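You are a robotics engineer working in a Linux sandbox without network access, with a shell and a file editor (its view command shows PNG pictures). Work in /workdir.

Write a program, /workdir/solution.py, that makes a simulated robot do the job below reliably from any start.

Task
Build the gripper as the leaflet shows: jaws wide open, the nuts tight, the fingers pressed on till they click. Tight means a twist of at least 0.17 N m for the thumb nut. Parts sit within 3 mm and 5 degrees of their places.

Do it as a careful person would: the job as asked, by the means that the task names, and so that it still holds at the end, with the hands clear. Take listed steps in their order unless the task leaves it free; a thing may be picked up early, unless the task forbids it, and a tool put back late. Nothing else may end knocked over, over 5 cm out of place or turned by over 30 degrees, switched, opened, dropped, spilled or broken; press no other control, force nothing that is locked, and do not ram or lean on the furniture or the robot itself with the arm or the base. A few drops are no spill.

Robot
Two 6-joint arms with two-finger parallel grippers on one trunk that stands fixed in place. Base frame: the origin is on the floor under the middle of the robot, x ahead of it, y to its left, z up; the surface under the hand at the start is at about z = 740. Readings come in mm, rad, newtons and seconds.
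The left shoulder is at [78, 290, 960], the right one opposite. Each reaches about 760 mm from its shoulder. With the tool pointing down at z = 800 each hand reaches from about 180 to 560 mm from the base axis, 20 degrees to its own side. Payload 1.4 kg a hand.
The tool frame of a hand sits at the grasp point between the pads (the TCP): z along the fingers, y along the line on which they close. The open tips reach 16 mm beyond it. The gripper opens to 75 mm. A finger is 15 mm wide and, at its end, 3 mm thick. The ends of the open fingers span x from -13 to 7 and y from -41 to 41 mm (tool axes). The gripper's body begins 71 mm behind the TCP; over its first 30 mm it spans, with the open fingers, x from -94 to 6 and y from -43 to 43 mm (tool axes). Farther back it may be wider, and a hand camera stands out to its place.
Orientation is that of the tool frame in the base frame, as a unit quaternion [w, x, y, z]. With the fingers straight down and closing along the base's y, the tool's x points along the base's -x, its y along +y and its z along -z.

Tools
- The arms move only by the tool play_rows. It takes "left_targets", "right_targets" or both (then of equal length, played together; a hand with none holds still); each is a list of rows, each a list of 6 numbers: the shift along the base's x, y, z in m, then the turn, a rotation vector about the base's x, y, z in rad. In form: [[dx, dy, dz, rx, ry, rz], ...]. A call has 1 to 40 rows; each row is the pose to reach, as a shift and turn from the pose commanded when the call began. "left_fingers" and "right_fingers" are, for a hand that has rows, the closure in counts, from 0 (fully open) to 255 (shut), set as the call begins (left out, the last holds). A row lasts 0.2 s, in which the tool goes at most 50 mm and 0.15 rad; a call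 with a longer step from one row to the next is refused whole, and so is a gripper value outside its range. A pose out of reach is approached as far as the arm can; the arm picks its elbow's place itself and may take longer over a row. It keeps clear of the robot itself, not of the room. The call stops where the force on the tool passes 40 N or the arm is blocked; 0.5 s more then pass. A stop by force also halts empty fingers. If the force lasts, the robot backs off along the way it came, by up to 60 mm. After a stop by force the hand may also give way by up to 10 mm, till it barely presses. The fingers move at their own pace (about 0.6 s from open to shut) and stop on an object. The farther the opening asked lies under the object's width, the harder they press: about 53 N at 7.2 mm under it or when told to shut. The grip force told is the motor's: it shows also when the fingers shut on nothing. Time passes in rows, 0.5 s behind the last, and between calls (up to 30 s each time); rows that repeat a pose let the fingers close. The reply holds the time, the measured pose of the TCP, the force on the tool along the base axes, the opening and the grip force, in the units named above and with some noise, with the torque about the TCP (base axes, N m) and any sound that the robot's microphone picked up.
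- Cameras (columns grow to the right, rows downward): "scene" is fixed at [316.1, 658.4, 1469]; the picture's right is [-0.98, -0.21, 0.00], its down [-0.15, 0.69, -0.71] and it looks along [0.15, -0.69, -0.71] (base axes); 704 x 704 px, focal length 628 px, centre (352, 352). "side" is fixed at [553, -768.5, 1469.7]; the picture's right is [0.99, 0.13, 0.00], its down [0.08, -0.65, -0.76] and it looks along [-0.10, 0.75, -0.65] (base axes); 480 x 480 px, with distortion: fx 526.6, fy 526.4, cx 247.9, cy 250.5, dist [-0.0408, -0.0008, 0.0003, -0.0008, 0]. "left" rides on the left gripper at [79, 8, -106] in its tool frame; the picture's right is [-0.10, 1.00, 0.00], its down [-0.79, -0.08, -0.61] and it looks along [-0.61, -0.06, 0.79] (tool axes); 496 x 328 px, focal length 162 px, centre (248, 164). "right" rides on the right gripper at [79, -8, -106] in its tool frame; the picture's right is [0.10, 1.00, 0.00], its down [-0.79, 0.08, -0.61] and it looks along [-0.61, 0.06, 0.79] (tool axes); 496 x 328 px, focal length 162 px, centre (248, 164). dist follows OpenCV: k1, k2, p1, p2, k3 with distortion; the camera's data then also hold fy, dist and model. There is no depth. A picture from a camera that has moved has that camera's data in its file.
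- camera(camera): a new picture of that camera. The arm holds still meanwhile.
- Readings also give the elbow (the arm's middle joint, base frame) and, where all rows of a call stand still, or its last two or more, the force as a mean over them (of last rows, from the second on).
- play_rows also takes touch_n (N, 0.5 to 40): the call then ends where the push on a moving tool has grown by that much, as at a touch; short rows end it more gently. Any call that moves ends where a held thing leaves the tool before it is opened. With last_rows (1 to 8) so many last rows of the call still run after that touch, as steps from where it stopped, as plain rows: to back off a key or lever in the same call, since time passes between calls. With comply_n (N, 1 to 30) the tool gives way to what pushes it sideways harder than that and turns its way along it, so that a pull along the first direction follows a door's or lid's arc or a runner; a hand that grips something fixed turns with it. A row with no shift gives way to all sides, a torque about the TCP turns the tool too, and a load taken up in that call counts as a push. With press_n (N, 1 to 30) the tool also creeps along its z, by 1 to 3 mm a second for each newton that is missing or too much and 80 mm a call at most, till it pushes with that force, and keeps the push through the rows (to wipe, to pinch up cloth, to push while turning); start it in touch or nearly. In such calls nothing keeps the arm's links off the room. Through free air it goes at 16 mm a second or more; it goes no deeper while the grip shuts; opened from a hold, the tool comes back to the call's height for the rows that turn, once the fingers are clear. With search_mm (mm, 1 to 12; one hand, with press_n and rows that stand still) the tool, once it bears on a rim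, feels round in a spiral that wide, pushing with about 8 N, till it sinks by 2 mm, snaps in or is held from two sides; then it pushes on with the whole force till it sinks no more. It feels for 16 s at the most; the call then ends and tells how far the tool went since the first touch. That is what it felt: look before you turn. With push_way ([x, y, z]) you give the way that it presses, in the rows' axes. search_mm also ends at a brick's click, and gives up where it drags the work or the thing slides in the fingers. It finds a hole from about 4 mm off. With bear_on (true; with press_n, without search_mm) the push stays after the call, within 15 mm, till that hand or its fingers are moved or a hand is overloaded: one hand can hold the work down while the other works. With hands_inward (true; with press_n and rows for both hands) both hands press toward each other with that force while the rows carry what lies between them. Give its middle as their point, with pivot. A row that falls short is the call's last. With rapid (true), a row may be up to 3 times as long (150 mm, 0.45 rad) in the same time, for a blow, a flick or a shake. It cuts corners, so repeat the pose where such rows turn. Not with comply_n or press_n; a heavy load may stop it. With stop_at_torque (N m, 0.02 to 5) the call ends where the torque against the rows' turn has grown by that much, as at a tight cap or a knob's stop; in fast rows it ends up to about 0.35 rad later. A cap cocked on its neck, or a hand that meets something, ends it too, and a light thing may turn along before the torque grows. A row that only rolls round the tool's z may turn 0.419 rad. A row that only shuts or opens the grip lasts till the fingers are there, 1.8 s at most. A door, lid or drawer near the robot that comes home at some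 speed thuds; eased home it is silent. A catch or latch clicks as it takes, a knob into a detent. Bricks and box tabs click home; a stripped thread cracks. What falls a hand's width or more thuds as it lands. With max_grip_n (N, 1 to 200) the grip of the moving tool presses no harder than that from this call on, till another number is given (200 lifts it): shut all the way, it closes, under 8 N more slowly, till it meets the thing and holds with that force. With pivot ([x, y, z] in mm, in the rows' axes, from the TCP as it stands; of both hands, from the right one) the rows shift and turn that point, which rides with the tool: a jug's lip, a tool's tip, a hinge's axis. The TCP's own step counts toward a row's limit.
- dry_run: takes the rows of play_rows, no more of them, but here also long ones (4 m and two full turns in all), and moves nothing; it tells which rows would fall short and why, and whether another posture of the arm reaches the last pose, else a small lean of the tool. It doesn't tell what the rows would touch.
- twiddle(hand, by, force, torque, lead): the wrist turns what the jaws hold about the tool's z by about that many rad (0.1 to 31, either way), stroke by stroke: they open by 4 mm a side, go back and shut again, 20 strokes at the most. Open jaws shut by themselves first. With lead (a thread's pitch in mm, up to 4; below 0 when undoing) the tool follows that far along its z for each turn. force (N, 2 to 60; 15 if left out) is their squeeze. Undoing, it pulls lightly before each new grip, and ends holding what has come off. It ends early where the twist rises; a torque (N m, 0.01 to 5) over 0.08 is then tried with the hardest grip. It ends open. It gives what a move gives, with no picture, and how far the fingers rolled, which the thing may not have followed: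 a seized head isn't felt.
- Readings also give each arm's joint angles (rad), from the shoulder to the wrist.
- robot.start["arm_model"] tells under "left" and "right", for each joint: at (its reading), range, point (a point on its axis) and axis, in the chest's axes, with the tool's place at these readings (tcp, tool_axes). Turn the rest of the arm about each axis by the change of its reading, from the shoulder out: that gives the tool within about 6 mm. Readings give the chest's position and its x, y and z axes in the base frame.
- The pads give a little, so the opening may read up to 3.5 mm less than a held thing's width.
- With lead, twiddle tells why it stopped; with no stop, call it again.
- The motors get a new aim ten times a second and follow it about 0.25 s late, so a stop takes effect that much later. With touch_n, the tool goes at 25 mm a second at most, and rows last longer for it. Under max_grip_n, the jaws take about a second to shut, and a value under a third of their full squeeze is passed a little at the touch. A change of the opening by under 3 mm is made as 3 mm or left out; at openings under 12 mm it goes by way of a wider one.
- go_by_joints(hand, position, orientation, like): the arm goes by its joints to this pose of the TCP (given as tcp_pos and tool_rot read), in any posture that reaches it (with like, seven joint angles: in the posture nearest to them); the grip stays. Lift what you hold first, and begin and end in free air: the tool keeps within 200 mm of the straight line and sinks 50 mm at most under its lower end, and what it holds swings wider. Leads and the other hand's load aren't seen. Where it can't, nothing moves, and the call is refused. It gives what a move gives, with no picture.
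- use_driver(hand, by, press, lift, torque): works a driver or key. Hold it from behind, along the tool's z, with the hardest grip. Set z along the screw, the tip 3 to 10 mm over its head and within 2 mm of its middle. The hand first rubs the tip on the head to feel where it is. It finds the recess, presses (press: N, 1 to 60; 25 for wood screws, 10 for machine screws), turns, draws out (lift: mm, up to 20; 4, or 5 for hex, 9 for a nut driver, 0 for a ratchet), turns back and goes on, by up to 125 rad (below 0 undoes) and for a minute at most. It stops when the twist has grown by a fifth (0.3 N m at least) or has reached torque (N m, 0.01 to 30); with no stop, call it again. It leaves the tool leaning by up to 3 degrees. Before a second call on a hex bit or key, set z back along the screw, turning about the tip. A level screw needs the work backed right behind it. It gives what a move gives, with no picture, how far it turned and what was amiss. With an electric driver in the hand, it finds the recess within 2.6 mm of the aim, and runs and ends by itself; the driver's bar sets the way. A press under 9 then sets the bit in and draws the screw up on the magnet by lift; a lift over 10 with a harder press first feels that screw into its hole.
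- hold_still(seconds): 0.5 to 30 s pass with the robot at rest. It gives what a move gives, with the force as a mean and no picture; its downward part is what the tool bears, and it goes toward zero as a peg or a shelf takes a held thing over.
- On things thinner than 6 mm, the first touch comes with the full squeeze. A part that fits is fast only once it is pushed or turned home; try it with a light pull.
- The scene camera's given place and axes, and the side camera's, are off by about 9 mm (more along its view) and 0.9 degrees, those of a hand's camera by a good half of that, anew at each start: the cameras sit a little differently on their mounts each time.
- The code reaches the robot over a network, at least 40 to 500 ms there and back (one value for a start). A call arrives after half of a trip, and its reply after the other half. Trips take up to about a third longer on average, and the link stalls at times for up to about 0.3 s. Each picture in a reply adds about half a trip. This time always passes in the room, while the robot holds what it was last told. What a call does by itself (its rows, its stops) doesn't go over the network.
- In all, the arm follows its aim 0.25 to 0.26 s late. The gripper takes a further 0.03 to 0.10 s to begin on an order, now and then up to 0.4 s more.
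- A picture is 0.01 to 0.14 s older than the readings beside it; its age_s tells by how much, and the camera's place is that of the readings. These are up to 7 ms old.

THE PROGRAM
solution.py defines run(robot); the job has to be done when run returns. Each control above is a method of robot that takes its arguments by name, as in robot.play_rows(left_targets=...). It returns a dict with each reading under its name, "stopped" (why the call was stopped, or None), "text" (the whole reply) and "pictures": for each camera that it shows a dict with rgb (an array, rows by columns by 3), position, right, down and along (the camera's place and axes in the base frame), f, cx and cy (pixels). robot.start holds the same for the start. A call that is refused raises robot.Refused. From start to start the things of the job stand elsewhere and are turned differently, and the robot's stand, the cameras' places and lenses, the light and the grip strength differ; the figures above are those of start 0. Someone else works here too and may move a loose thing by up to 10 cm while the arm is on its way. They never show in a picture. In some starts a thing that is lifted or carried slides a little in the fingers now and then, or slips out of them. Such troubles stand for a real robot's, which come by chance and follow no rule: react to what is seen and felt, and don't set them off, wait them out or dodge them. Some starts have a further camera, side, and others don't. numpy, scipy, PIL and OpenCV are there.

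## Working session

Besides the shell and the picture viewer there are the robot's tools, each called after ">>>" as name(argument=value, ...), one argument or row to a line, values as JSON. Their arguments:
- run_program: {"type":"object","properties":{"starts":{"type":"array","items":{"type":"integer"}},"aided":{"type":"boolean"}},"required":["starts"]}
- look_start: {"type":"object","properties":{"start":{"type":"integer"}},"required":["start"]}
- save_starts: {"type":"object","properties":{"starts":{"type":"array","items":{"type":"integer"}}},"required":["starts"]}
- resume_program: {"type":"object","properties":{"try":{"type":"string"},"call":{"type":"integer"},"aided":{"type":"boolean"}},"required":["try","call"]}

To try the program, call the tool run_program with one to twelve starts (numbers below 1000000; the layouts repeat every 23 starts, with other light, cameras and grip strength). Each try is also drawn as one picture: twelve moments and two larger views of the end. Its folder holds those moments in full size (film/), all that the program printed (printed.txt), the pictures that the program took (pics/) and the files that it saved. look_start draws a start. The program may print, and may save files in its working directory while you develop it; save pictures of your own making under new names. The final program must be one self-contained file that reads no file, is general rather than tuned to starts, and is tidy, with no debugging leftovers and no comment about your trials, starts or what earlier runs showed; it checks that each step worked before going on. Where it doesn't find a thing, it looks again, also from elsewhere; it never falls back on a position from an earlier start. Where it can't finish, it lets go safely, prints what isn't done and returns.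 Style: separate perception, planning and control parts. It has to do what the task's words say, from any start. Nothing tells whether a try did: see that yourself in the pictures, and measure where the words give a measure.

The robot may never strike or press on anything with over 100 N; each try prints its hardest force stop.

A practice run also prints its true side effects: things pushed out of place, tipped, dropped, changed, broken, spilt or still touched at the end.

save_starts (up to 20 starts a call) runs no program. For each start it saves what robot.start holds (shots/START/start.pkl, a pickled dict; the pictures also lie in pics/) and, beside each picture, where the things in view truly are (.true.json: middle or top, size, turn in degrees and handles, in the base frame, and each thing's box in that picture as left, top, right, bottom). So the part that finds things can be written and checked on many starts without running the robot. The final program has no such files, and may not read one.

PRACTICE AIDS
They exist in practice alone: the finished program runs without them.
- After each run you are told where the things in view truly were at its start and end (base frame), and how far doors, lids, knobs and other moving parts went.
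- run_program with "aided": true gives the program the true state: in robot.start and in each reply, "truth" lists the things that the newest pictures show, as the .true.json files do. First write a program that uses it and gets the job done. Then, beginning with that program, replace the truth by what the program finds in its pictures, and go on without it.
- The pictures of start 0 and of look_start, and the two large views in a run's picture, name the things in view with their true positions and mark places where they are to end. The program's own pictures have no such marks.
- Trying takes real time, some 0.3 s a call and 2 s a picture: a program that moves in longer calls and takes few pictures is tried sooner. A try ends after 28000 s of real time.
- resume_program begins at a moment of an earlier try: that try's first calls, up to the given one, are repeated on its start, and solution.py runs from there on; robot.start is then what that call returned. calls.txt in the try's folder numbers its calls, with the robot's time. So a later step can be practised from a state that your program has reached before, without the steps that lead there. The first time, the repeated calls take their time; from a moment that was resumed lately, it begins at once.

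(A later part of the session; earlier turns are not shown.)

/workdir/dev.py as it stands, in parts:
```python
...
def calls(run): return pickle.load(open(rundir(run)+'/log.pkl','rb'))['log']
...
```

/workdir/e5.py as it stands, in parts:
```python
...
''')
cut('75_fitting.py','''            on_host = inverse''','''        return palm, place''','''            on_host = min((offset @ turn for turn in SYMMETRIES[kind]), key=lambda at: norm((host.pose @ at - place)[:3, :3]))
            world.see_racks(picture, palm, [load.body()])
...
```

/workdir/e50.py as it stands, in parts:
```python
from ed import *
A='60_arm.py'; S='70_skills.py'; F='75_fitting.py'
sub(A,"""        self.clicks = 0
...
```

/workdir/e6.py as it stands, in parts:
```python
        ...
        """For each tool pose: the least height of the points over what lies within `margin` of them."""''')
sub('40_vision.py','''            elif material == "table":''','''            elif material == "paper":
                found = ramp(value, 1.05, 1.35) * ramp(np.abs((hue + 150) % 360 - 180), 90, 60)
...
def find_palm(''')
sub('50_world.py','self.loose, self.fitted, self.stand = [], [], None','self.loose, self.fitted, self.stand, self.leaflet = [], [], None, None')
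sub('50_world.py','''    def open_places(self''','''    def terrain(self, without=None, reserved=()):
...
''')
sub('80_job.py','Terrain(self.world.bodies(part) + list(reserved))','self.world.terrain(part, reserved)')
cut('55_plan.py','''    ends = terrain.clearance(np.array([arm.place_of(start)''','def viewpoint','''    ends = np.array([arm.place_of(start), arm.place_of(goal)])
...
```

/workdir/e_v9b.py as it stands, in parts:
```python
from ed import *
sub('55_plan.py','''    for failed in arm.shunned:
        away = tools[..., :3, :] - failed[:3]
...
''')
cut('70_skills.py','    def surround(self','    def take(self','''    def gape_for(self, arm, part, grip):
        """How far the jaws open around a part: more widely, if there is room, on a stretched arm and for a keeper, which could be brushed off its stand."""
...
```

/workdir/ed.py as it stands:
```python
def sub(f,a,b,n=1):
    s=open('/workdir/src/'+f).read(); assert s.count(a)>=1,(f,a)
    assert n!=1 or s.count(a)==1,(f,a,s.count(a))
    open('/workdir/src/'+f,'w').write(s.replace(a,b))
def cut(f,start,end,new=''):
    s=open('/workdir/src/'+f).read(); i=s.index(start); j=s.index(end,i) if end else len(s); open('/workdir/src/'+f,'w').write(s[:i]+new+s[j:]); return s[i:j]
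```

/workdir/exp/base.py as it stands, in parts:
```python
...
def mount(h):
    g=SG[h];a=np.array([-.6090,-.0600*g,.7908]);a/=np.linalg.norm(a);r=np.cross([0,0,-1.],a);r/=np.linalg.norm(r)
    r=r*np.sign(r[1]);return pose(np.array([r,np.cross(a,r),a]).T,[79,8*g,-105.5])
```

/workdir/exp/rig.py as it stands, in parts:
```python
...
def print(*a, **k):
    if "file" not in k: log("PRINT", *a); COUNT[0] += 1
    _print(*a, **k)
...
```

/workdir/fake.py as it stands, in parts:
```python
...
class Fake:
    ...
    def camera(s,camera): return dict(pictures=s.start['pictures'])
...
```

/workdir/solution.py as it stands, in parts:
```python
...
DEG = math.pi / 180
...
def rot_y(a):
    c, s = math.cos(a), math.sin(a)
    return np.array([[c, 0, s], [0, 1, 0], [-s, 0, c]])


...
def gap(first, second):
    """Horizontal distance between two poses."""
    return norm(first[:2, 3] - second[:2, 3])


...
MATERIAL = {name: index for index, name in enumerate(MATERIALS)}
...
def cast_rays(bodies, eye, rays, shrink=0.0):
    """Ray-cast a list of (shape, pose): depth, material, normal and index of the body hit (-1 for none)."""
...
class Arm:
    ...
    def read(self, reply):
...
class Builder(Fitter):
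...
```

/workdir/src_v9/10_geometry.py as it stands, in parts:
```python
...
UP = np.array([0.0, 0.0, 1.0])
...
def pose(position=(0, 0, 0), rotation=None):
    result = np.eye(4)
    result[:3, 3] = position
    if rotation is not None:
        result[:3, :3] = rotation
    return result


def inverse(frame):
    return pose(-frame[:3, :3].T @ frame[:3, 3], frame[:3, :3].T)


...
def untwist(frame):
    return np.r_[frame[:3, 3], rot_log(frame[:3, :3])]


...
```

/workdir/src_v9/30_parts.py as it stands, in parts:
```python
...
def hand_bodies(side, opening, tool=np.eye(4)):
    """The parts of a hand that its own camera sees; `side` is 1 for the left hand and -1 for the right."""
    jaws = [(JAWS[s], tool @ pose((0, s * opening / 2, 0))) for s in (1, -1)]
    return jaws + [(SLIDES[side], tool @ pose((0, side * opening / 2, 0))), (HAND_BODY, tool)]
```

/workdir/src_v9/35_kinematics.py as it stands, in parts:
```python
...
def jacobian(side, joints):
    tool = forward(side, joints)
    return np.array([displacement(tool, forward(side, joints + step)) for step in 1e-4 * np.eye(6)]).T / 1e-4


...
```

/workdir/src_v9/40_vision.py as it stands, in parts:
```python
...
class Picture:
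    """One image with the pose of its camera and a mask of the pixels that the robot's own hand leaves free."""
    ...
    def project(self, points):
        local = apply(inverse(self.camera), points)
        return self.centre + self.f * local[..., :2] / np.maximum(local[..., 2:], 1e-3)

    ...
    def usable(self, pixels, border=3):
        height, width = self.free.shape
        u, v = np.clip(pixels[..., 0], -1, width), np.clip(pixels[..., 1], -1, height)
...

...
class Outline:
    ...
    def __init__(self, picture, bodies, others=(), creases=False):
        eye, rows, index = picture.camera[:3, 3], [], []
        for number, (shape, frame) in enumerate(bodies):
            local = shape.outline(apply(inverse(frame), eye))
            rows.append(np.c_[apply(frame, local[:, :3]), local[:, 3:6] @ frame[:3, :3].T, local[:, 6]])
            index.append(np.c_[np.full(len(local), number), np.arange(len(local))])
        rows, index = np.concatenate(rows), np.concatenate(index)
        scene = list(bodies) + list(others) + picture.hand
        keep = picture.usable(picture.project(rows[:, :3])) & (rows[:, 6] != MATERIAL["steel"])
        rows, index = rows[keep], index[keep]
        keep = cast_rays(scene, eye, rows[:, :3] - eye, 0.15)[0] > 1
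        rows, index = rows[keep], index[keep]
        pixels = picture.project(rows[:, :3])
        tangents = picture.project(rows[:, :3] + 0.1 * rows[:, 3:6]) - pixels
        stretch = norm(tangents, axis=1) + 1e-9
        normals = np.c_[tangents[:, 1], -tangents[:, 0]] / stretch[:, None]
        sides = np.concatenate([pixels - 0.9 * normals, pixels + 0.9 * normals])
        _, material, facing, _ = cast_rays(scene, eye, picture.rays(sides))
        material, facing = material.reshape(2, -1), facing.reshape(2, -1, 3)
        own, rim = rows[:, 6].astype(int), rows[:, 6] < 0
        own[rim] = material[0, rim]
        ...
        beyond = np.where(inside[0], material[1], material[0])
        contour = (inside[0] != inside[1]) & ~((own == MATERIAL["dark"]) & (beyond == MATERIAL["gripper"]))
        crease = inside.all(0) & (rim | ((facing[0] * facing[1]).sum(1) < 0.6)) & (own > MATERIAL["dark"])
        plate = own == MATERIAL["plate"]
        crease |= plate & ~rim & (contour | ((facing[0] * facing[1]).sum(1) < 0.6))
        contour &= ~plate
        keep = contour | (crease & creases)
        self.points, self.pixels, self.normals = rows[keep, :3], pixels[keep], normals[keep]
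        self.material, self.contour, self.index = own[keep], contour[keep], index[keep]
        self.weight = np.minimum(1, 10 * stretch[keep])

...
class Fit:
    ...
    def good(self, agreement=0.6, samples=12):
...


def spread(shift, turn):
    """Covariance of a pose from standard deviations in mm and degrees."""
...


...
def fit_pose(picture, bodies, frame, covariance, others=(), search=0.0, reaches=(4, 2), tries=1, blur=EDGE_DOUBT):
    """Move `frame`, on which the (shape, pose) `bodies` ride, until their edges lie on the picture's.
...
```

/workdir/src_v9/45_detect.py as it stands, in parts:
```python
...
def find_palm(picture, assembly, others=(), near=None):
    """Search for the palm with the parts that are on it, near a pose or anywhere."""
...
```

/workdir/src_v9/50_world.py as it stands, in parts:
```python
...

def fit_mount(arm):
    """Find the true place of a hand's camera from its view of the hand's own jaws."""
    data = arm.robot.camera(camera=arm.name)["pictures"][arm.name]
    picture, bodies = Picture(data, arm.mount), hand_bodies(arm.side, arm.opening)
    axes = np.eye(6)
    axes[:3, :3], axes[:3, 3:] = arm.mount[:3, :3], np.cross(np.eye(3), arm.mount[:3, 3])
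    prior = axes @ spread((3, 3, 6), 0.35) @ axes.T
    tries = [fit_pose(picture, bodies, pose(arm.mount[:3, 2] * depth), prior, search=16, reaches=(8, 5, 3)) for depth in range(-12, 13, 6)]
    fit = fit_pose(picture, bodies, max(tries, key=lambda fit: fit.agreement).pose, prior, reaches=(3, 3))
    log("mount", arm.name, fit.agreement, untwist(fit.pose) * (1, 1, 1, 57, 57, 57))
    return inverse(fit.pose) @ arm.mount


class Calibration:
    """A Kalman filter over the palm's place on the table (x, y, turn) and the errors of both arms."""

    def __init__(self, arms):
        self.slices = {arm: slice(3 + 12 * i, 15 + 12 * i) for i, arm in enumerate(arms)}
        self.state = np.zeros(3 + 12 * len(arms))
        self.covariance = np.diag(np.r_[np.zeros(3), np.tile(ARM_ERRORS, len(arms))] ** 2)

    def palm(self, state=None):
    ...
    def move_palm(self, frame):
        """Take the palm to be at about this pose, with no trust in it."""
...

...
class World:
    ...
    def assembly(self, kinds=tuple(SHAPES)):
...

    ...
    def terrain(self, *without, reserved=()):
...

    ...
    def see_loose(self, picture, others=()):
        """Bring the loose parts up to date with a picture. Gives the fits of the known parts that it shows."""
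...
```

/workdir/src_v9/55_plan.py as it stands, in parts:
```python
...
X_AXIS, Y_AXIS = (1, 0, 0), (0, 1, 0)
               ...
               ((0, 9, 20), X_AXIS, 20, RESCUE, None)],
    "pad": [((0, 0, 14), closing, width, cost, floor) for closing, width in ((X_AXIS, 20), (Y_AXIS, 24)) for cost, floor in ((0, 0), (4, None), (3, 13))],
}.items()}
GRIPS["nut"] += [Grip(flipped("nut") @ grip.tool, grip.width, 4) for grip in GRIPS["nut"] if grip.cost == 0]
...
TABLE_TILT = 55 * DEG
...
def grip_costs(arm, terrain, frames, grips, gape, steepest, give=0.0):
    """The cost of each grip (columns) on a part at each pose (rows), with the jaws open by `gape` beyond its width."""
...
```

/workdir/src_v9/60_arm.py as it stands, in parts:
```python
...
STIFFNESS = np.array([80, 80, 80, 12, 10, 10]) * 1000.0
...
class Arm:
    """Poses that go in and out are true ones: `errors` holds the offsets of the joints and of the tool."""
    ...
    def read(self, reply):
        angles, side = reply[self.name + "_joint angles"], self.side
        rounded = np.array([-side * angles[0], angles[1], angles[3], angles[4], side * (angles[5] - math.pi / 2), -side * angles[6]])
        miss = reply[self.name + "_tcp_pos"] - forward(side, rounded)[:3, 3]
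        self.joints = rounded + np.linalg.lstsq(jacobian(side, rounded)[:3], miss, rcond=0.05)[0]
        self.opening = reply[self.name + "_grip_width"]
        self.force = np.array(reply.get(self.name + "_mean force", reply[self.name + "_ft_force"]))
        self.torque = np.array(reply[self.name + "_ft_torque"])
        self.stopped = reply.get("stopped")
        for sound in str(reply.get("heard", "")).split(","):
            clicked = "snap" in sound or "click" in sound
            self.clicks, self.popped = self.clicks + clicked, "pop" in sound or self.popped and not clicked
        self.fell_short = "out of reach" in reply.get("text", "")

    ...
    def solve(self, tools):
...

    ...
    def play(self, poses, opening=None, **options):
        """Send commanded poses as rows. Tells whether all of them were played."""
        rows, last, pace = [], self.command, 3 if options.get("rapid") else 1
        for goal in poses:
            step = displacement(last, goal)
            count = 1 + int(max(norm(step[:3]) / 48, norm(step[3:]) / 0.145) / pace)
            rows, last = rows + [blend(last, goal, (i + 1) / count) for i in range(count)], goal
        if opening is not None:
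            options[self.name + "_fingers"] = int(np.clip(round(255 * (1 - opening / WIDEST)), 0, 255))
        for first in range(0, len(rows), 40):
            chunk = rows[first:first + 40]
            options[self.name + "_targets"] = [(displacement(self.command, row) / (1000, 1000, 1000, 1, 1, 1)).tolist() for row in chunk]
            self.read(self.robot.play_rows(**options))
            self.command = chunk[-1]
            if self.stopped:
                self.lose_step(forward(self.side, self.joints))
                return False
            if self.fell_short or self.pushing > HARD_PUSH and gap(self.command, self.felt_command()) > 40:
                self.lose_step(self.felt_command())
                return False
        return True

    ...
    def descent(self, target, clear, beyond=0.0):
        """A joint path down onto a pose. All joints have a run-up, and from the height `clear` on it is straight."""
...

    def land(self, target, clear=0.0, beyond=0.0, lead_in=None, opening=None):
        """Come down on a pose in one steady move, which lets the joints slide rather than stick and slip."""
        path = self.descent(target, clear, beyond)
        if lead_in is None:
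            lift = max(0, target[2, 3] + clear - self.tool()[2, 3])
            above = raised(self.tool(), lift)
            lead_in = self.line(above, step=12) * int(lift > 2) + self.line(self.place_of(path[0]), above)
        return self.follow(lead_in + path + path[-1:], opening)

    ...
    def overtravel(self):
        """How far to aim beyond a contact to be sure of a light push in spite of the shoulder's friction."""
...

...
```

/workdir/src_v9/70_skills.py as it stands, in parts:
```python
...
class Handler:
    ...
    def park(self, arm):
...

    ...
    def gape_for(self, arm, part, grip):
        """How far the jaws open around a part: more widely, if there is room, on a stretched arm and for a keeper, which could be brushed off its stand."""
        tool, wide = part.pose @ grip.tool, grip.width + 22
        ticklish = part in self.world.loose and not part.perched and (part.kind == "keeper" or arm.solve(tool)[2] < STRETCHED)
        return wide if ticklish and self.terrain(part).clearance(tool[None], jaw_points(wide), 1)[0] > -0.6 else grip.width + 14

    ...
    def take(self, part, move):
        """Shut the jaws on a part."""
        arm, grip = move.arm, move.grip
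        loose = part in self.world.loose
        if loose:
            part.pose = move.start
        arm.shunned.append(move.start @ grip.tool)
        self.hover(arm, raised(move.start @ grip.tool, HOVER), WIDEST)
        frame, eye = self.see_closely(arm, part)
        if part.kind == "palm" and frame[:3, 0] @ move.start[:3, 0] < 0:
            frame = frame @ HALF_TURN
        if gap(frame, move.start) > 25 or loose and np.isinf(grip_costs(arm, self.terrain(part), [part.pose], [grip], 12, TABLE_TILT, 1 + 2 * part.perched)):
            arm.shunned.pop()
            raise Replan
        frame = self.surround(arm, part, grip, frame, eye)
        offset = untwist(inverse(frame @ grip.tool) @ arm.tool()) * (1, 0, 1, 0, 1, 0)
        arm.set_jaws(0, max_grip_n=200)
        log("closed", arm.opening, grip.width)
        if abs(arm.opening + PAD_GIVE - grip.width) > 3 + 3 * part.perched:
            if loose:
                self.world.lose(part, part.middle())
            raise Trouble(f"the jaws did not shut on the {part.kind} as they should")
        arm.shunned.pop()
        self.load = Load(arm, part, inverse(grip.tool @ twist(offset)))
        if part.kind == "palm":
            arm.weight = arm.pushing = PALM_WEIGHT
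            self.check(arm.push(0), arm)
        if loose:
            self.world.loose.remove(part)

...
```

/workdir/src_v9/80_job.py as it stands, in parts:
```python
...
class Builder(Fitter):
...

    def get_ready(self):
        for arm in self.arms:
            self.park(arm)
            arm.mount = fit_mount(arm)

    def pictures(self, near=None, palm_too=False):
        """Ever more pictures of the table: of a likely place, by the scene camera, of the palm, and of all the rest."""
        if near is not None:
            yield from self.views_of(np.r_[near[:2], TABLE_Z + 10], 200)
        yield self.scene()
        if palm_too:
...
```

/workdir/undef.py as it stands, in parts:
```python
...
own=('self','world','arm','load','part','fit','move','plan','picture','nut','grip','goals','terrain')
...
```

```bash
cd /workdir && python3 - <<'E'
from dev import *
def log(*a): pass
for run,ns in (('030_start131',(618,625)),('030_start136',(687,688)),('028_start126',None)):
    L=calls(run)
    for c in L:
        if (ns and c['n'] in ns) or (not ns and 'passed its limit' in (c['o'].get('stopped') or '')):
            h=[k for k in c['kw'] if 'targets' in k][0][:-8];o=c['o']
            class R: start=dict(o,pictures={h:dict(position=[0,0,0],right=[1,0,0],down=[0,1,0],along=[0,0,1])})
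            a=Arm(R,h);S=jacobian(a.side,a.joints)[:3];k=np.linalg.solve(S/STIFFNESS@S.T,UP)
            rows=np.array(c['kw'][h+'_targets'])[:,:3]*1000
            print(run,c['n'],'q',a.joints,'k',k,'ov',round(a.overtravel(),1),'tcp',o[h+'_tcp_pos'],'F',o[h+'_ft_force'],len(rows),rows[-5:].round(1).tolist());print('   ',o['text'][:330].replace('\n',' '))
E
```

```text
030_start131 618 q [ 0.147  0.256  2.705 -0.323 -0.361  0.627] k [-1.205  0.315  2.581] ov 2.4 tcp [335.9, 305.8, 758.8] F [-2.9, -0.1, 5.0] 10 [[-0.8, 5.4, -38.8], [-0.9, 5.4, -44.5], [-0.9, 5.4, -50.3], [-1.0, 5.3, -56.1], [-1.0, 5.3, -56.1]]
    time_s: 1782.8 left_tcp_pos: [335.9, 305.8, 758.8] left_tool_rot: [0.293, 0.27, 0.915, -0.068] left_ft_force: [-2.9, -0.1, 5.0] left_ft_torque: [0.05, -0.07, 0.03] left_grip_width: 29.2 left_finger_force: 0.0 left_joint angles: [-0.147, 0.255, 0.0, 2.705, -0.323, 1.21, -0.627] left_elbow: [146.1, 313.0, 1215.0] right_tcp_pos: [1
030_start131 625 q [ 0.147  0.257  2.697 -0.314 -0.358  0.621] k [-1.181  0.305  2.534] ov 2.5 tcp [337.0, 306.3, 759.2] F [-2.2, 0.6, 5.6] 10 [[-0.8, -0.2, -38.7], [-0.9, -0.2, -44.5], [-1.0, -0.2, -50.3], [-1.0, -0.2, -56.0], [-1.0, -0.2, -56.0]]
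    time_s: 1799.7 left_tcp_pos: [337.0, 306.3, 759.2] left_tool_rot: [0.291, 0.267, 0.916, -0.068] left_ft_force: [-2.2, 0.6, 5.6] left_ft_torque: [0.14, -0.07, 0.04] left_grip_width: 30.0 left_finger_force: 0.0 left_joint angles: [-0.147, 0.258, 0.0, 2.697, -0.314, 1.213, -0.621] left_elbow: [146.0, 312.9, 1215.2] right_tcp_pos: [
030_start136 687 q [-0.142  0.997  1.264  0.978 -0.012 -0.093] k [-0.019  0.011  0.4  ] ov 9.3 tcp [456.9, 237.0, 758.6] F [-0.1, -1.5, 7.7] 11 [[-2.8, -2.7, -43.9], [-3.0, -2.6, -49.7], [-3.1, -2.6, -55.6], [-3.2, -2.6, -61.4], [-3.2, -2.6, -61.4]]
    time_s: 1804.4 left_tcp_pos: [456.9, 237.0, 758.6] left_tool_rot: [-0.049, 0.025, 0.998, 0.0] left_ft_force: [-0.1, -1.5, 7.7] left_ft_torque: [0.16, 0.04, 0.0] left_grip_width: 38.1 left_finger_force: 0.1 left_joint angles: [0.143, 0.998, 0.0, 1.264, 0.977, 1.559, 0.093] left_elbow: [298.7, 266.0, 1103.1] right_tcp_pos: [179.7,
030_start136 688 q [-0.137  0.976  1.284  0.958 -0.005 -0.086] k [-0.026  0.01   0.404] ov 9.2 tcp [459.5, 240.1, 762.3] F [-3.6, 0.5, 0.9] 3 [[0.0, 0.0, 0.0], [0.0, 0.0, 0.0], [0.0, 0.0, 0.0]]
    time_s: 1805.4 left_tcp_pos: [459.5, 240.1, 762.3] left_tool_rot: [-0.038, 0.025, 0.999, 0.001] left_ft_force: [-3.6, 0.5, 0.9] left_mean force: [0.57, -0.53, 10.91] left_ft_torque: [0.01, -0.02, -0.01] left_grip_width: 22.7 left_finger_force: 51.1 left_joint angles: [0.136, 0.976, 0.0, 1.285, 0.958, 1.566, 0.086] left_elbow: [2
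028_start126 356 q [-0.186  0.603  2.295 -0.36   0.679 -0.7  ] k [-0.613 -0.278  0.932] ov 6.1 tcp [453.5, -290.3, 753.0] F [0.5, 0.0, 0.0] 3 [[0.0, 0.0, 0.0], [0.0, 0.0, 0.0], [0.0, 0.0, 0.0]]
    time_s: 912.5 left_tcp_pos: [162.7, 521.9, 955.0] left_tool_rot: [-0.007, -0.529, 0.848, 0.015] left_ft_force: [0.0, -0.1, 0.4] left_mean force: [0.31, -0.28, 0.18] left_ft_torque: [-0.04, 0.01, -0.02] left_grip_width: 75.0 left_finger_force: 0.1 left_joint angles: [-1.115, 0.065, 0.0, 1.857, 1.216, 1.604, 0.0] left_elbow: [75.8
```

```bash
cd /workdir && cat > e_v10.py <<'E'
from ed import *
cut('50_world.py','def fit_mount(arm):','class Calibration','''def fit_mount(arm, data):
    """Fit a hand's own jaws in a picture by its camera; the fit's pose is how far off the camera's given place makes them seem."""
    picture, bodies, turned = Picture(data, arm.mount), hand_bodies(arm.side, arm.opening), arm.mount[:3, :3]
    axes = np.eye(6)
    axes[:3, :3], axes[:3, 3:] = turned, np.cross(np.eye(3), arm.mount[:3, 3])
    prior = axes @ spread((3, 3, 6), 0.35) @ axes.T
    seeds = [pose(turned @ shift) for shift in itertools.product((-6, 0, 6), (-8, -4, 0, 4, 8), (-12, -4, 4, 12))]
    tries = sorted((fit_pose(picture, bodies, seed, prior, search=6, reaches=(8, 5, 3)) for seed in seeds), key=lambda fit: -fit.agreement)
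    return max((fit_pose(picture, bodies, fit.pose, prior, reaches=(3, 3)) for fit in tries[:6]), key=lambda fit: fit.agreement)


''')
sub('80_job.py','''    def get_ready(self):
        for arm in self.arms:
            self.park(arm)
            arm.mount = fit_mount(arm)
''','''    def get_ready(self):
        """Park the hands, and find how their cameras truly sit; a poor view of the jaws is followed by one against another background."""
        for arm in self.arms:
            fits = [fit_mount(arm, self.robot.start["pictures"][arm.name])]
            self.park(arm)
            if not fits[0].good(0.75):
                fits.append(fit_mount(arm, self.robot.camera(camera=arm.name)["pictures"][arm.name]))
            log("mount", arm.name, [(round(fit.agreement, 2), untwist(fit.pose)[:3]) for fit in fits])
            arm.mount = inverse(max(fits, key=lambda fit: fit.agreement).pose) @ arm.mount
''')
sub('60_arm.py','''        path = self.descent(target, clear, beyond)
        if lead_in is None:''','''        path = self.descent(target, clear, beyond)
        if not path:
            return False
        if lead_in is None:''')
E
python3 e_v10.py && cat src/10_geometry.py src/45_detect.py
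```

```text
import itertools
import math

import cv2
import numpy as np
from scipy.linalg import block_diag
from scipy.spatial.transform import Rotation

# ======================================================================================
# Geometry: poses are 4x4 matrices, lengths are in mm, angles in rad.
# ======================================================================================

TABLE_Z = 740.0
UP = np.array([0.0, 0.0, 1.0])
DEG = math.pi / 180
norm = np.linalg.norm


def rot_x(a):
    c, s = math.cos(a), math.sin(a)
    return np.array([[1, 0, 0], [0, c, -s], [0, s, c]])


def rot_y(a):
    c, s = math.cos(a), math.sin(a)
    return np.array([[c, 0, s], [0, 1, 0], [-s, 0, c]])


def rot_z(a):
    c, s = math.cos(a), math.sin(a)
    return np.array([[c, -s, 0], [s, c, 0], [0, 0, 1]])


def rot_exp(vector):
    return cv2.Rodrigues(np.asarray(vector, float))[0]


def rot_log(matrix):
    return Rotation.from_matrix(matrix).as_rotvec()


def pose(position=(0, 0, 0), rotation=None):
    result = np.eye(4)
    result[:3, 3] = position
    if rotation is not None:
        result[:3, :3] = rotation
    return result


def inverse(frame):
    return pose(-frame[:3, :3].T @ frame[:3, 3], frame[:3, :3].T)


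def apply(frame, points):
    return np.asarray(points, float) @ frame[:3, :3].T + frame[:3, 3]


def shifted(frame, offset):
    return pose(frame[:3, 3] + offset, frame[:3, :3])


def raised(frame, height):
    return shifted(frame, UP * height)


def twist(vector):
    """The pose made of a shift (first three numbers) and a rotation vector."""
    return pose(vector[:3], rot_exp(vector[3:]))


def untwist(frame):
    return np.r_[frame[:3, 3], rot_log(frame[:3, :3])]


def blend(start, end, share):
    turn = rot_log(end[:3, :3] @ start[:3, :3].T)
    return pose(start[:3, 3] + (end[:3, 3] - start[:3, 3]) * share, rot_exp(turn * share) @ start[:3, :3])


def heading(vector):
    return math.atan2(vector[1], vector[0])


def wrap(angle, period=2 * math.pi):
    return (angle + period / 2) % period - period / 2


def gap(first, second):
    """Horizontal distance between two poses."""
    return norm(first[:2, 3] - second[:2, 3])


def ramp(value, low, high):
    return np.clip((value - low) / (high - low), 0, 1)


# ======================================================================================
# Perception, part 2: finding things in a picture without knowing where they are.
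# ======================================================================================

TABLE_EDGE, FARTHEST = 165.0, 800.0  # the least x of a part, and its greatest distance from a shoulder
COARSEST = 2.4  # mm per pixel
# The colour by which each kind of part is spotted, and the other materials that can pass for a colour.
COLOURS = {kind: "yellow" if kind == "nut" else SHAPES[kind].material for kind in COUNTS}
LOOK_ALIKES = {"yellow": ("brass",), "orange": ("brass",), "dark": ("gripper", "steel")}


def paint(picture, bodies, corner=(0, 0), size=None):
    """An image of the bodies' materials (0 elsewhere), drawn from the lowest solid to the highest."""
    image = np.zeros(picture.free.shape if size is None else size[::-1], np.uint8)
    solids = [(apply(frame, corners), material) for shape, frame in bodies for corners, material in shape.solids
              if apply(inverse(picture.camera) @ frame, corners)[:, 2].max() > 0]
    for corners, material in sorted(solids, key=lambda solid: solid[0][:, 2].max()):
        pixels = np.clip(picture.project(corners) - corner, -2000, 2000)
        cv2.fillConvexPoly(image, cv2.convexHull(np.rint(16 * pixels).astype(np.int32)), int(material), cv2.LINE_8, 4)
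    return image


def crop(image, corner, size):
    return cv2.warpAffine(image, np.float32([[1, 0, -corner[0]], [0, 1, -corner[1]]]), tuple(int(n) for n in size), flags=cv2.INTER_NEAREST)


def slide(picture, open_area, bodies, frame, reach):
    """Slide the bodies over the table, by at most `reach` pixels, to where their colours are. Gives score and pose."""
    placed = [(shape, frame @ offset) for shape, offset in bodies]
    pixels = np.concatenate([picture.project(apply(at, shape.corners)) for shape, at in placed])
    corner = np.floor(pixels.min(0)).astype(int)
    size = np.ceil(pixels.max(0)).astype(int) - corner + 1
    if size.max() > 600:
        return -np.inf, frame
    labels = paint(picture, placed, corner, tuple(size))
    window, score = (corner - reach, size + 2 * reach), 0
    for material in np.unique(labels[labels > MATERIAL["steel"]]):
        if material == MATERIAL["plate"]:
            votes = -0.5 * crop(picture.likeness("dark"), *window)
        else:
            votes = 2 * crop(picture.likeness(MATERIALS[material]), *window) - 1
        score = score + cv2.matchTemplate(votes * crop(open_area, *window), np.float32(labels == material), cv2.TM_CCORR)
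    _, best, _, place = cv2.minMaxLoc(score)
    middle = apply(placed[0][1], placed[0][0].middle)
    moved = picture.on_plane(picture.project(middle) + place - reach, middle[2])
    return best, shifted(frame, moved - middle)


def blobs(picture, material, open_area, smallest, largest):
    """Patches of a material on the table, with an area between two bounds in square mm: (place, pixels, radius)."""
    mask = np.uint8(picture.likeness(material) * open_area > 0.5)
    count, labels, stats, centres = cv2.connectedComponentsWithStats(mask)
    found = []
    for index in 1 + np.flatnonzero(stats[1:, cv2.CC_STAT_AREA] >= 12):
        place = picture.on_plane(centres[index], TABLE_Z + 10)
        depth = apply(inverse(picture.camera), place)[2]
        area = stats[index, cv2.CC_STAT_AREA] * (depth / picture.f) ** 2
        if smallest < area < largest and depth < COARSEST * picture.f and place[0] > TABLE_EDGE and reach_to(place) < FARTHEST:
            found.append((place, stats[index, cv2.CC_STAT_AREA], int(stats[index, 2:4].max() / 2)))
    return sorted(found, key=lambda blob: -blob[1])


def on_table(frame, shift, height, tilt, turn):
    """Covariance, in the frame's own axes, of a thing that lies on the table."""
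    axes = np.kron(np.eye(2), frame[:3, :3].T)
    return axes @ spread((shift, shift, height), (tilt, tilt, turn)) @ axes.T


def stands_on_table(picture, bodies):
    """Whether the table, and not the leaflet with its drawings of the same parts, is seen around the bodies."""
    mask = np.uint8(paint(picture, bodies) > 0)
    ring = (grown(mask, 5) > grown(mask, 2)) & (picture.free > 0)
    return ring.any() and np.mean(picture.likeness("table")[ring]) > 0.45


def headings(period):
    return np.arange(0, period - 0.01, (15 if period > 1 else 7.5) * DEG) if period else [0]


def match_lying(picture, open_area, known, kinds, blob, habit):
    """The kind and the fit of the part that explains a blob best; `habit` favours the rests in which the kit is laid out."""
    (place, pixels, radius), guesses, fits = blob, [], []
    for kind in kinds:
        for index, (lying, period) in enumerate(RESTS[kind]):
            slid = [slide(picture, open_area, [(SHAPES[kind], np.eye(4))], pose((*place[:2], 0), rot_z(turn)) @ lying, radius)
                    for turn in headings(period)]
            guesses += [(score, kind, index, frame) for score, frame in sorted(slid, key=lambda guess: -guess[0])[:2]]
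    guesses.sort(key=lambda guess: -guess[0])
    for score, kind, index, frame in guesses[:6]:
        if score > max(0.2 * pixels, 0.6 * guesses[0][0]):
            doubt = on_table(frame, 6, 2.5, 0.7, 8 if RESTS[kind][index][1] else 0.01)
            fit = fit_pose(picture, [(SHAPES[kind], np.eye(4))], frame, doubt, known, reaches=(4, 3, 2))
            fits.append((fit.agreement + 0.3 * score / guesses[0][0] + habit[kind] * (index in USUAL_RESTS.get(kind, (0,))), kind, fit))
    return max(fits, key=lambda entry: entry[0])[1:] if fits else (None, None)


def find_parts(picture, known, kinds, habit):
    """The parts that the picture shows on the table besides the `known` bodies: a list of (kind, fit)."""
    found = []
    open_area = np.float32(grown(paint(picture, known + picture.hand), 2) == 0)
    for colour in dict.fromkeys(COLOURS[kind] for kind in kinds):
        tried = []
        while patches := [blob for blob in blobs(picture, colour, open_area, 130, 2600 if colour == "dark" else 9000)
                          if all(norm(blob[0] - place) > 4 for place in tried)]:
            tried.append(patches[0][0])
            kind, fit = match_lying(picture, open_area, known, [kind for kind in kinds if COLOURS[kind] == colour], patches[0], habit)
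            if fit and fit.good(0.75 if colour == "dark" else 0.55):
                body = [(SHAPES[kind], fit.pose)]
                if look_at(picture, *body[0], ())[0] > 0.7 and stands_on_table(picture, body):
                    found.append((kind, fit))
                    open_area *= grown(paint(picture, body), 2) == 0
    return found


def rivals(kind, frame, any_way_up):
    """Poses in which a lying part has much the same outline: a rack some teeth along, a pad turned or on another face."""
    if kind == "rack":
        return [frame @ pose((teeth * TOOTH_PITCH, 0, 0)) for teeth in (-2, -1, 1, 2)]
    if kind == "pad":
        spot, turn = apply(frame, SHAPES[kind].middle) * (1, 1, 0), heading(frame[:, np.abs(frame[2, :2]).argmin()])
        return [pose(spot, rot_z(turn + more)) @ lying for lying, _ in RESTS[kind][:3 if any_way_up else 1] for more in (0, HALF / 2)]
    return []


def settle_way_up(picture, fit, others):
    """A nut's outline is much the same either way up, but only the upright one has an evenly lit top."""
    shape, eye = SHAPES["nut"], picture.camera[:3, 3]
    top = apply(fit.pose, shape.middle) + UP * shape.middle[2]
    spots = np.array([top + radius * turn[:3, 0] for radius in (5.2, 6.4, 7.6, 8.8) for turn in turns(24)])
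    spots = spots[(cast_rays(others + picture.hand, eye, spots - eye, 1.0)[0] > 1) & picture.usable(picture.project(spots))]
    if len(spots) < 60:
        return fit
    unevenness = np.log(lookup(picture.rgb, picture.project(spots)[None])[0].sum(1) + 1).std()
    log("uneven", unevenness, fit.pose[2, 2])
    if (unevenness < 0.1) == (fit.pose[2, 2] > 0):
        return fit
    turned = fit.pose @ flipped("nut")
    other = fit_pose(picture, [(shape, np.eye(4))], turned, on_table(turned, 3, 2, 0.5, 0.01), others, search=6, reaches=(4, 3, 2), tries=2)
    return other if other.good() else fit


def find_slid(picture, body, pads, poor, compact):
    """Search for a held body that may have slid down or swung between the `pads`; `poor` is its fit where it was expected."""
    downwards, shift = np.r_[pads[2, :3] * (1, 0, 1), 0, 0, 0], 2 if compact else 5
    doubt = spread((shift, 0.25, shift), (0.3, 3 if compact else 7, 0.3)) + 8 ** 2 * np.outer(downwards, downwards)
    best = poor
    for swing in sorted(range(-105, 106, 15), key=abs) if poor.agreement < 0.5 else [0]:
        fit = fit_pose(picture, body, pads @ pose(rotation=rot_y(swing * DEG)), doubt, search=12 if compact else 24, reaches=(5, 3, 2), tries=3, blur=0.4)
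        if fit.good(best.agreement + 0.05, 0.7 * poor.samples):
            best = fit
        if best.good(0.8):
            break
    return best


def perches(kind, terrain, eye, place):
    """Poses, level or leaning, in which a part could be borne by what lies on the line of sight to a place."""
    shape, leans = SHAPES[kind], [np.eye(3)] + [rot_exp(0.45 * turn[:3, 0]) for turn in turns(6)]
    heights = TABLE_Z + np.arange(100, -1, -2.0)
    frames = np.array([pose(eye + (place - eye) * (z - eye[2]) / (place[2] - eye[2])) for z in heights])
    for (lying, period), lean in itertools.product(RESTS[kind], leans):
        for turn in headings(period):
            frames[:, :3, :3] = lean @ rot_z(turn) @ lying[:3, :3]
            free = terrain.clearance(frames, shape.edges[::3, :3] - shape.middle, 0) > -3
            for frame in frames[:-1][free[:-1] & ~free[1:]][-2:]:
                yield frame @ pose(-shape.middle)


def find_perched(picture, known, kind, barred):
    """Search for a part that lies on or against the `known` bodies, away from the `barred` places."""
    shape, colour, terrain, fits = SHAPES[kind], COLOURS[kind], Terrain(known), []
    alike = np.isin(paint(picture, known), [MATERIAL[name] for name in (colour, *LOOK_ALIKES.get(colour, ()))])
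    open_area = np.float32(grown(np.uint8(alike) + paint(picture, picture.hand), 2) == 0)
    for place, pixels, radius in blobs(picture, colour, open_area, 100, 14000)[:4]:
        guesses = [slide(picture, open_area, [(shape, np.eye(4))], frame, radius) for frame in perches(kind, terrain, picture.camera[:3, 3], place)]
        for score, frame in sorted(guesses, key=lambda guess: -guess[0])[:10]:
            if score > 0.2 * pixels:
                fit = fit_pose(picture, [(shape, np.eye(4))], frame, on_table(frame, 5, 5, 12, 8), known, reaches=(5, 4, 3, 2, 2))
                share, likeness = look_at(picture, shape, fit.pose, known)
                afloat = abs(terrain.clearance(fit.pose[None], shape.edges[:, :3], 0)[0])
                if fit.good(0.7, 20) and share > 0.5 and likeness > 0.45 and all(gap(fit.pose, at) > 20 for at in barred):
                    fits.append((fit.agreement + 0.3 * score / pixels + 0.2 * fit.detail - afloat / 60, fit))
    return max(fits, key=lambda entry: entry[0])[1] if fits else None


def find_leaflet(picture):
    """The pose of the middle of the leaflet's lower edge, which has paper just behind it and none before it; None if there is no such edge."""
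    cell, best = 3, (0.25, None)
    grid = np.stack(np.meshgrid(np.arange(550, 860, cell), np.arange(-600, 600, cell), [0], indexing="ij"), -1)[:, :, 0]
    for turn in np.arange(-8, 9) * DEG:
        places = apply(pose(TABLE_Z * UP, rot_z(turn)), grid)
        pixels = picture.project(places)
        paper = lookup(picture.likeness("paper"), pixels) * picture.usable(pixels)
        score = cv2.blur(paper[3:] - paper[:-3], (int(LEAFLET_WIDTH / cell), 3), borderType=cv2.BORDER_CONSTANT)
        row, column = np.unravel_index(score.argmax(), score.shape)
        if score[row, column] > best[0]:
            best = score[row, column], pose(places[row + 1, column], rot_z(turn))
    log("leaflet", best[0], None if best[1] is None else untwist(best[1]) * (1, 1, 1, 57, 57, 57))
    return best[1]


def find_palm(picture, assembly, others=(), near=None):
    """Search for the palm with the parts that are on it, near a pose or anywhere."""
    open_area = np.float32(grown(paint(picture, picture.hand), 2) == 0)
    if near is None:
        places = [place for place, _, _ in blobs(picture, "dark", open_area, 500, 3500)]
        seeds = [pose((*place[:2], TABLE_Z), rot_z(turn * DEG)) @ pose((-52, 0, 0)) for place in places for turn in range(0, 360, 12)]
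        reach, doubt = 15, (3, 1)
    else:
        seeds = [raised(near, height) @ pose(rotation=rot_z(turn * DEG)) for turn in range(-42, 43, 6) for height in (-10, 10)]
        reach, doubt = 130, (12, 3.5)
    guesses = []
    for seed in seeds:
        pixels = int(min(100, reach * picture.f / norm(seed[:3, 3] - picture.camera[:3, 3])))
        guesses.append(slide(picture, open_area, assembly, seed, pixels))
    guesses.sort(key=lambda guess: -guess[0])
    fits = [fit_pose(picture, assembly, frame, on_table(frame, 10, *doubt, 6), others, search=8, reaches=(8, 6, 4, 3, 2)) for _, frame in guesses[:6]]
    return max(fits, key=lambda fit: fit.agreement * (fit.samples > 60), default=Fit(np.eye(4), None))
```

```bash
cd /workdir && python3 - <<'E'
s=open('src/10_geometry.py').read()
if not s.startswith('"""'):
    s='''"""Builds the rack-and-pinion gripper of the leaflet with two soft arms and their cameras.

Models      geometry, the shapes of the kit and of the hand, the kinematics of an arm
Perception  edge fits of those shapes to pictures, the search for parts, the state of the table and the arms' errors
Planning    grips, free space, relays and drags for parts that are out of easy reach
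Control     soft landings, picking, fitting, screwing and pressing, each with a check
The job     the leaflet's steps in their order: wheels, pinion, racks, keepers, nuts, fingers, pads
"""
'''+s
    open('src/10_geometry.py','w').write(s)
E
python3 build.py && python3 undef.py; python3 -m pyflakes solution.py 2>&1 | head; awk 'length>150{print FILENAME":"FNR": "length}' solution.py; python3 - <<'E'
import ast
t=ast.parse(open('/workdir/solution.py').read())
for f in ast.walk(t):
    if isinstance(f,ast.FunctionDef):
        st={n.id for n in ast.walk(f) if isinstance(n,ast.Name) and isinstance(n.ctx,ast.Store)}|{a.arg for a in f.args.args}
        ld={n.id for n in ast.walk(f) if isinstance(n,ast.Name) and isinstance(n.ctx,ast.Load)}
        if st-ld-{'_','self'}: print(f.name,st-ld)
at={n.attr for n in ast.walk(t) if isinstance(n,ast.Attribute) and isinstance(n.ctx,ast.Store)}
al={n.attr for n in ast.walk(t) if isinstance(n,ast.Attribute) and isinstance(n.ctx,ast.Load)}
print('attrs never read',at-al)
E
grep -n -i -E "start [0-9]|trial|run [0-9]|debug|todo|open\(|pickle" solution.py | cut -c1-140; sed -n '1,143p' src/20_shape.py | grep -n "^# \|^class\|^def" ; sed -n '1,115p' src/30_parts.py
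```

```text
2580 lines
undefined set()
attrs {'SIZE', 'ORIGIN'}
unused {'run', '__len__', '_'}
python3.13: No module named pyflakes
solution.py:874: 154
solution.py:1317: 154
solution.py:1940: 156
solution.py:1977: 157
blobs {'count', 'labels'}
attrs never read {'index'}
1017:        self.efforts = self.trials = 0  # strokes or pushes that it has had at its place, and attempts to tighten it
2331:                nut.trials += 1
2332:                nut.fast = self.tighten(arm, nut, min(9 + 3 * nut.trials, 21))
1:# ======================================================================================
2:# Shapes: unions of prisms and upright cylinders that can be ray-cast and outlined.
3:# ======================================================================================
10:class Shape:
122:def cast_rays(bodies, eye, rays, shrink=0.0):
140:def grown(mask, pixels):
# ======================================================================================
# The kit and the hand. A part's frame lies in the middle of its underside as assembled.
# ======================================================================================

DECK = 12.0
STUDS = [(-27.0, -46.25), (27.0, -46.25), (27.0, 46.25), (-27.0, 46.25)]
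HALF_TURN = pose(rotation=rot_z(math.pi))
TOOTH_PITCH = 2.5 * math.pi
LEAFLET_WIDTH = 420.0


def make_palm():
    shape = Shape("dark", 2.0).box(-88, 88, -62, 62, 0, DECK, material="plate")
    shape.cylinder(0, 0, 4, DECK, DECK + 13.5, "steel")
    for frame in (np.eye(4), HALF_TURN):
        shape.box(24, 80, -12, 12, DECK, DECK + 4, frame=frame)
        shape.box(65.8, 72, 16.25, 35.75, DECK, DECK + 7.1, frame=frame)
        shape.box(46, 54, 38.1, 60, DECK, DECK + 12, frame=frame)
        shape.box(-54, -46, 38.1, 60, DECK, DECK + 12, frame=frame)
    for x, y in STUDS:
        shape.cylinder(x, y, 5, DECK, DECK + 12, "steel").cylinder(x, y, 3, DECK + 12, 39.7, "steel")
    return shape.finish()


def make_pinion():
    shape = Shape("yellow").cylinder(0, 0, 12, 0, 12).hole(0, 0, 4.1, 12)
    tooth = [(11.7, -2.1), (15, -1.9), (17.5, -0.6), (17.5, 0.6), (15, 1.9), (11.7, 2.1)]
    for i in range(12):
        shape.prism(tooth, 0, 12, pose(rotation=rot_z(i * 30 * DEG)))
    return shape.finish()


def make_rack():
    shape = Shape("orange", 2.0).box(-56, 56, -12, 6.5, 0, 12)
    shape.box(-55, -37, -4.8, 4.8, 12, 20).box(-51.8, -40.2, -4.8, 4.8, 20, 34.8)
    for x in -34.2 + TOOTH_PITCH * np.arange(12):
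        shape.prism([(x - 3.3, 6.5), (x + 3.3, 6.5), (x + 0.8, 12), (x - 0.8, 12)], 0, 12)
    return shape.finish()


def make_finger():
    shape = Shape("teal").box(-10, 10, -21, -4.1, 0, 19).box(-5.8, 5.8, 4, 20, 38.2, 61)
    upright = pose(rotation=np.array([[0, 0, 1], [1, 0, 0], [0, 1, 0]]))
    return shape.prism([(-4.1, 0), (21, 0), (21, 38.2), (2.9, 38.2), (-4.1, 19)], -10, 10, upright).finish()


def make_jaw(side):
    """One finger of the robot's hand; its gripping face is the plane y = 0."""
    shape = Shape("gripper", 2.5)
    levels = [(15.6, -3.5, 2.7), (4, -14.8, 5), (-8.8, -23, 6.85), (-49.4, -50.7, 23.65), (-62.4, -60, 23.8)]
    rings = [[(6, 0, z), (6, side * thick, z), (back, side * thick, z), (back, 0, z)] for z, back, thick in levels]
    for lower, upper in zip(rings, rings[1:]):
        shape.loft(lower, upper)
    return shape.finish()


def make_leaflet():
    """The board leans back from its lower edge, which runs along y."""
    shape = Shape("steel", 500)
    for x in range(0, 150, 10):
        shape.box(x, 260, -LEAFLET_WIDTH / 2, LEAFLET_WIDTH / 2, 0, 1.75 * x + 10)
    return shape.finish()


PALM, LEAFLET = make_palm(), make_leaflet()
PALM_SURROUND = Shape("steel", 50).box(-96, 96, -70, 70, 0, 30).finish()
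STAND = Shape("steel", 3).box(-42, -34, -46, 46, 0, 9).box(34, 42, -46, 46, 0, 9).box(-34, 34, -5, 5, 0, 4).finish()
SHAPES = {
    "palm": PALM,
    "wheel": Shape("green", 1.2).cylinder(0, 0, 10, 0.6, 11.3).hole(0, 0, 5.2, 11.3).finish(),
    "pinion": make_pinion(),
    "rack": make_rack(),
    "keeper": Shape("purple", 2.0).box(-54, 54, -15.5, 15.5, 0, 6).hole(27, 0, 3.1, 6).hole(-27, 0, 3.1, 6).finish(),
    "nut": Shape("brass", 1.2).cylinder(0, 0, 12, 4.5, 13.9).cylinder(0, 0, 6.8, 0, 4.5).hole(0, 0, 3.1, 13.9).hole(0, 0, 3.3, 0).finish(),
    "finger": make_finger(),
    "pad": Shape("dark").box(-10, 10, -12, 12, 0, 27.5).finish(),
}
STAND_HEIGHT, STAND_OFFSET = 9.0, 30.5


def rest(kind, rotation, lift=0.0):
    """The pose of a part that lies on the table with its middle over the origin."""
    corners = SHAPES[kind].corners @ rotation.T
    middle = rotation @ SHAPES[kind].middle
    return pose((-middle[0], -middle[1], TABLE_Z + lift - min(0, corners[:, 2].min())), rotation)


UPRIGHT, ON_FRONT, ON_BACK = np.eye(3), rot_x(-math.pi / 2), rot_x(math.pi / 2)
ON_LEFT, ON_RIGHT, UPSIDE_DOWN = rot_y(-math.pi / 2), rot_y(math.pi / 2), rot_x(math.pi)
FULL, HALF = 2 * math.pi, math.pi

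# The ways in which each part can lie, upright first, each with the turn about the vertical after which it looks the same (0: round).
RESTS = {
    "palm": [(rest("palm", UPRIGHT), HALF)],
    "wheel": [(rest("wheel", UPRIGHT), 0), (rest("wheel", ON_BACK), HALF)],
    "pinion": [(rest("pinion", UPRIGHT), 30 * DEG)],
    "rack": [(rest("rack", way), FULL) for way in (UPRIGHT, ON_BACK, ON_FRONT)],
    "keeper": [(rest("keeper", UPRIGHT), HALF), (rest("keeper", UPRIGHT, STAND_HEIGHT), HALF)],
    "nut": [(rest("nut", UPRIGHT), 0), (rest("nut", UPSIDE_DOWN), 0), (rest("nut", ON_BACK), FULL)],
    "finger": [(rest("finger", way), FULL) for way in (UPRIGHT, ON_LEFT, ON_RIGHT, ON_FRONT)],
    "pad": [(rest("pad", way), HALF) for way in (UPRIGHT, ON_LEFT, ON_BACK, UPSIDE_DOWN)],
}
# The rests in which the kit is laid out, where that is not upright on the table.
USUAL_RESTS = {"keeper": (1,), "finger": (1, 2)}

# The leaflet's steps in their order, and the places of the parts: in the palm's frame, or in that of the part that bears them.
COUNTS = {"wheel": 4, "pinion": 1, "rack": 2, "keeper": 2, "nut": 4, "finger": 2, "pad": 2}
RACK_STOP, RACK_PLAY = 9.8, 2.4  # how far out a rack can slide, and how far one can lag behind the other
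RACK_PLACE = pose((RACK_STOP - 1.3, 24.5, DECK), HALF_TURN[:3, :3])
PLACES = {
    "wheel": [pose((x, y, DECK)) for x, y in STUDS],
    "pinion": [pose((0, 0, DECK), rot_z(2 * DEG))],
    "rack": [RACK_PLACE, HALF_TURN @ RACK_PLACE],
    "keeper": [pose((0, y, 24.7)) for _, y in STUDS[::2]],
    "nut": [pose((x, y, 30.7)) for x, y in STUDS],
```

```bash
cd /workdir && cat > e_v10b.py <<'E'
from ed import *
sub('40_vision.py','''        eye, rows, index = picture.camera[:3, 3], [], []
        for number, (shape, frame) in enumerate(bodies):''','''        eye, rows = picture.camera[:3, 3], []
        for shape, frame in bodies:''')
sub('40_vision.py','''            index.append(np.c_[np.full(len(local), number), np.arange(len(local))])
        rows, index = np.concatenate(rows), np.concatenate(index)
        scene = list(bodies) + list(others) + picture.hand
        keep = picture.usable(picture.project(rows[:, :3])) & (rows[:, 6] != MATERIAL["steel"])
        rows, index = rows[keep], index[keep]
        keep = cast_rays(scene, eye, rows[:, :3] - eye, 0.15)[0] > 1
        rows, index = rows[keep], index[keep]
''','''        rows, scene = np.concatenate(rows), list(bodies) + list(others) + picture.hand
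        rows = rows[picture.usable(picture.project(rows[:, :3])) & (rows[:, 6] != MATERIAL["steel"])]
        rows = rows[cast_rays(scene, eye, rows[:, :3] - eye, 0.15)[0] > 1]
''')
sub('40_vision.py','self.material, self.contour, self.index = own[keep], contour[keep], index[keep]','self.material, self.contour = own[keep], contour[keep]')
sub('45_detect.py','count, labels, stats, centres = cv2','_, _, stats, centres = cv2')
sub('50_world.py','self.efforts = self.trials = 0','self.efforts = self.tightenings = 0')
sub('75_fitting.py','nut.trials','nut.tightenings',2)
sub('45_detect.py','''        fit = fit_pose(picture, body, pads @ pose(rotation=rot_y(swing * DEG)), doubt, search=12 if compact else 24, reaches=(5, 3, 2), tries=3, blur=0.4)''',
'''        swung = pads @ pose(rotation=rot_y(swing * DEG))
        fit = fit_pose(picture, body, swung, doubt, search=12 if compact else 24, reaches=(5, 3, 2), tries=3, blur=0.4)''')
sub('55_plan.py','''    "pad": [((0, 0, 14), closing, width, cost, floor) for closing, width in ((X_AXIS, 20), (Y_AXIS, 24)) for cost, floor in ((0, 0), (4, None), (3, 13))],''',
'''    "pad": [((0, 0, 14), closing, width, cost, floor) for closing, width in ((X_AXIS, 20), (Y_AXIS, 24))
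            for cost, floor in ((0, 0), (4, None), (3, 13))],''')
sub('70_skills.py','''"""How far the jaws open around a part: more widely, if there is room, on a stretched arm and for a keeper, which could be brushed off its stand."""''',
'''"""How far the jaws open around a part: wider, if there is room, on a stretched arm and for a keeper, which falls off its stand easily."""''')
sub('70_skills.py','''        if gap(frame, move.start) > 25 or loose and np.isinf(grip_costs(arm, self.terrain(part), [part.pose], [grip], 12, TABLE_TILT, 1 + 2 * part.perched)):''',
'''        hindered = loose and np.isinf(grip_costs(arm, self.terrain(part), [part.pose], [grip], 12, TABLE_TILT, 1 + 2 * part.perched))
        if hindered or gap(frame, move.start) > 25:''')
E
python3 e_v10b.py && python3 build.py && python3 undef.py && grep -h "PRINT Trouble" runs/02[2358]_*/full.txt runs/030_start1[23][0-689]/full.txt runs/030_start137/full.txt | grep -v 121 | sed -E 's/^ *[0-9]+ PRINT Trouble with the [a-z]+: //' | cut -c1-60 | sort | uniq -c | sort -rn | head -30; cat > t78.py <<'E'
# smoke test of the final file's first steps on saved pictures
import importlib.util,pickle,time,numpy as np
sp=importlib.util.spec_from_file_location('s','/workdir/solution.py');m=importlib.util.module_from_spec(sp);sp.loader.exec_module(m)
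import fake
for i in (0,5):
    r=fake.Fake(i);b=m.Builder(r);t=time.time();m0=[a.mount.copy() for a in b.arms];b.get_ready()
    print([np.round((a.mount-x)[:3,3],1) for a,x in zip(b.arms,m0)],round(time.time()-t,1))
    p=b.scene();f=m.find_palm(p,b.world.assembly());print(f.agreement,f.pose[:3,3].round())
    b.world.calibration.move_palm(f.pose);b.world.see_loose(p);print(len(b.world.loose))
E
python3 t78.py
```

```text
2579 lines
undefined set()
attrs {'SIZE', 'ORIGIN'}
unused {'run', '_', '__len__'}
     12 the nut cannot be reached
     10 the jaws did not shut on the pad as they should
      8 the nut slipped out
      6 the rack slipped out
      5 the nut has slid in the jaws
      5 the finger slipped out
      5 a pose was out of reach
      4 the palm slipped out
      4 the keeper cannot be reached
      4 the finger has slid in the jaws
      3 the keeper did not enter
      3 the hand did not get where it was sent
      2 the pad did not enter
      2 the nut did not enter
      2 the jaws did not shut on the wheel as they should
      2 the jaws did not shut on the nut as they should
      2 the jaws did not shut on the keeper as they should
      2 stopped in row 10 (left hand): the force on the tool passed 
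      1 the wheel did not enter
      1 the spot is not free
      1 the rack has slid in the jaws
      1 the rack cannot be reached
      1 the pad slipped out
      1 the pad has slid in the jaws
      1 the keeper slipped out
      1 the keeper has slid in the jaws
      1 the jaws did not shut on the rack as they should
      1 the jaws did not shut on the pinion as they should
      1 the jaws did not shut on the finger as they should
      1 stopped in row 14 (right hand): the force on the tool passed
[array([ 5.5, -0.7,  6.5]), array([ 3.3, -0.4, -3. ])] 4.0
0.983085524421977 [564.  67. 739.]
16
[array([ 1. , -1.1, -0.1]), array([ 0.1, -5.2, -5.4])] 4.9
0.9661040451350259 [381. -78. 737.]
15
```

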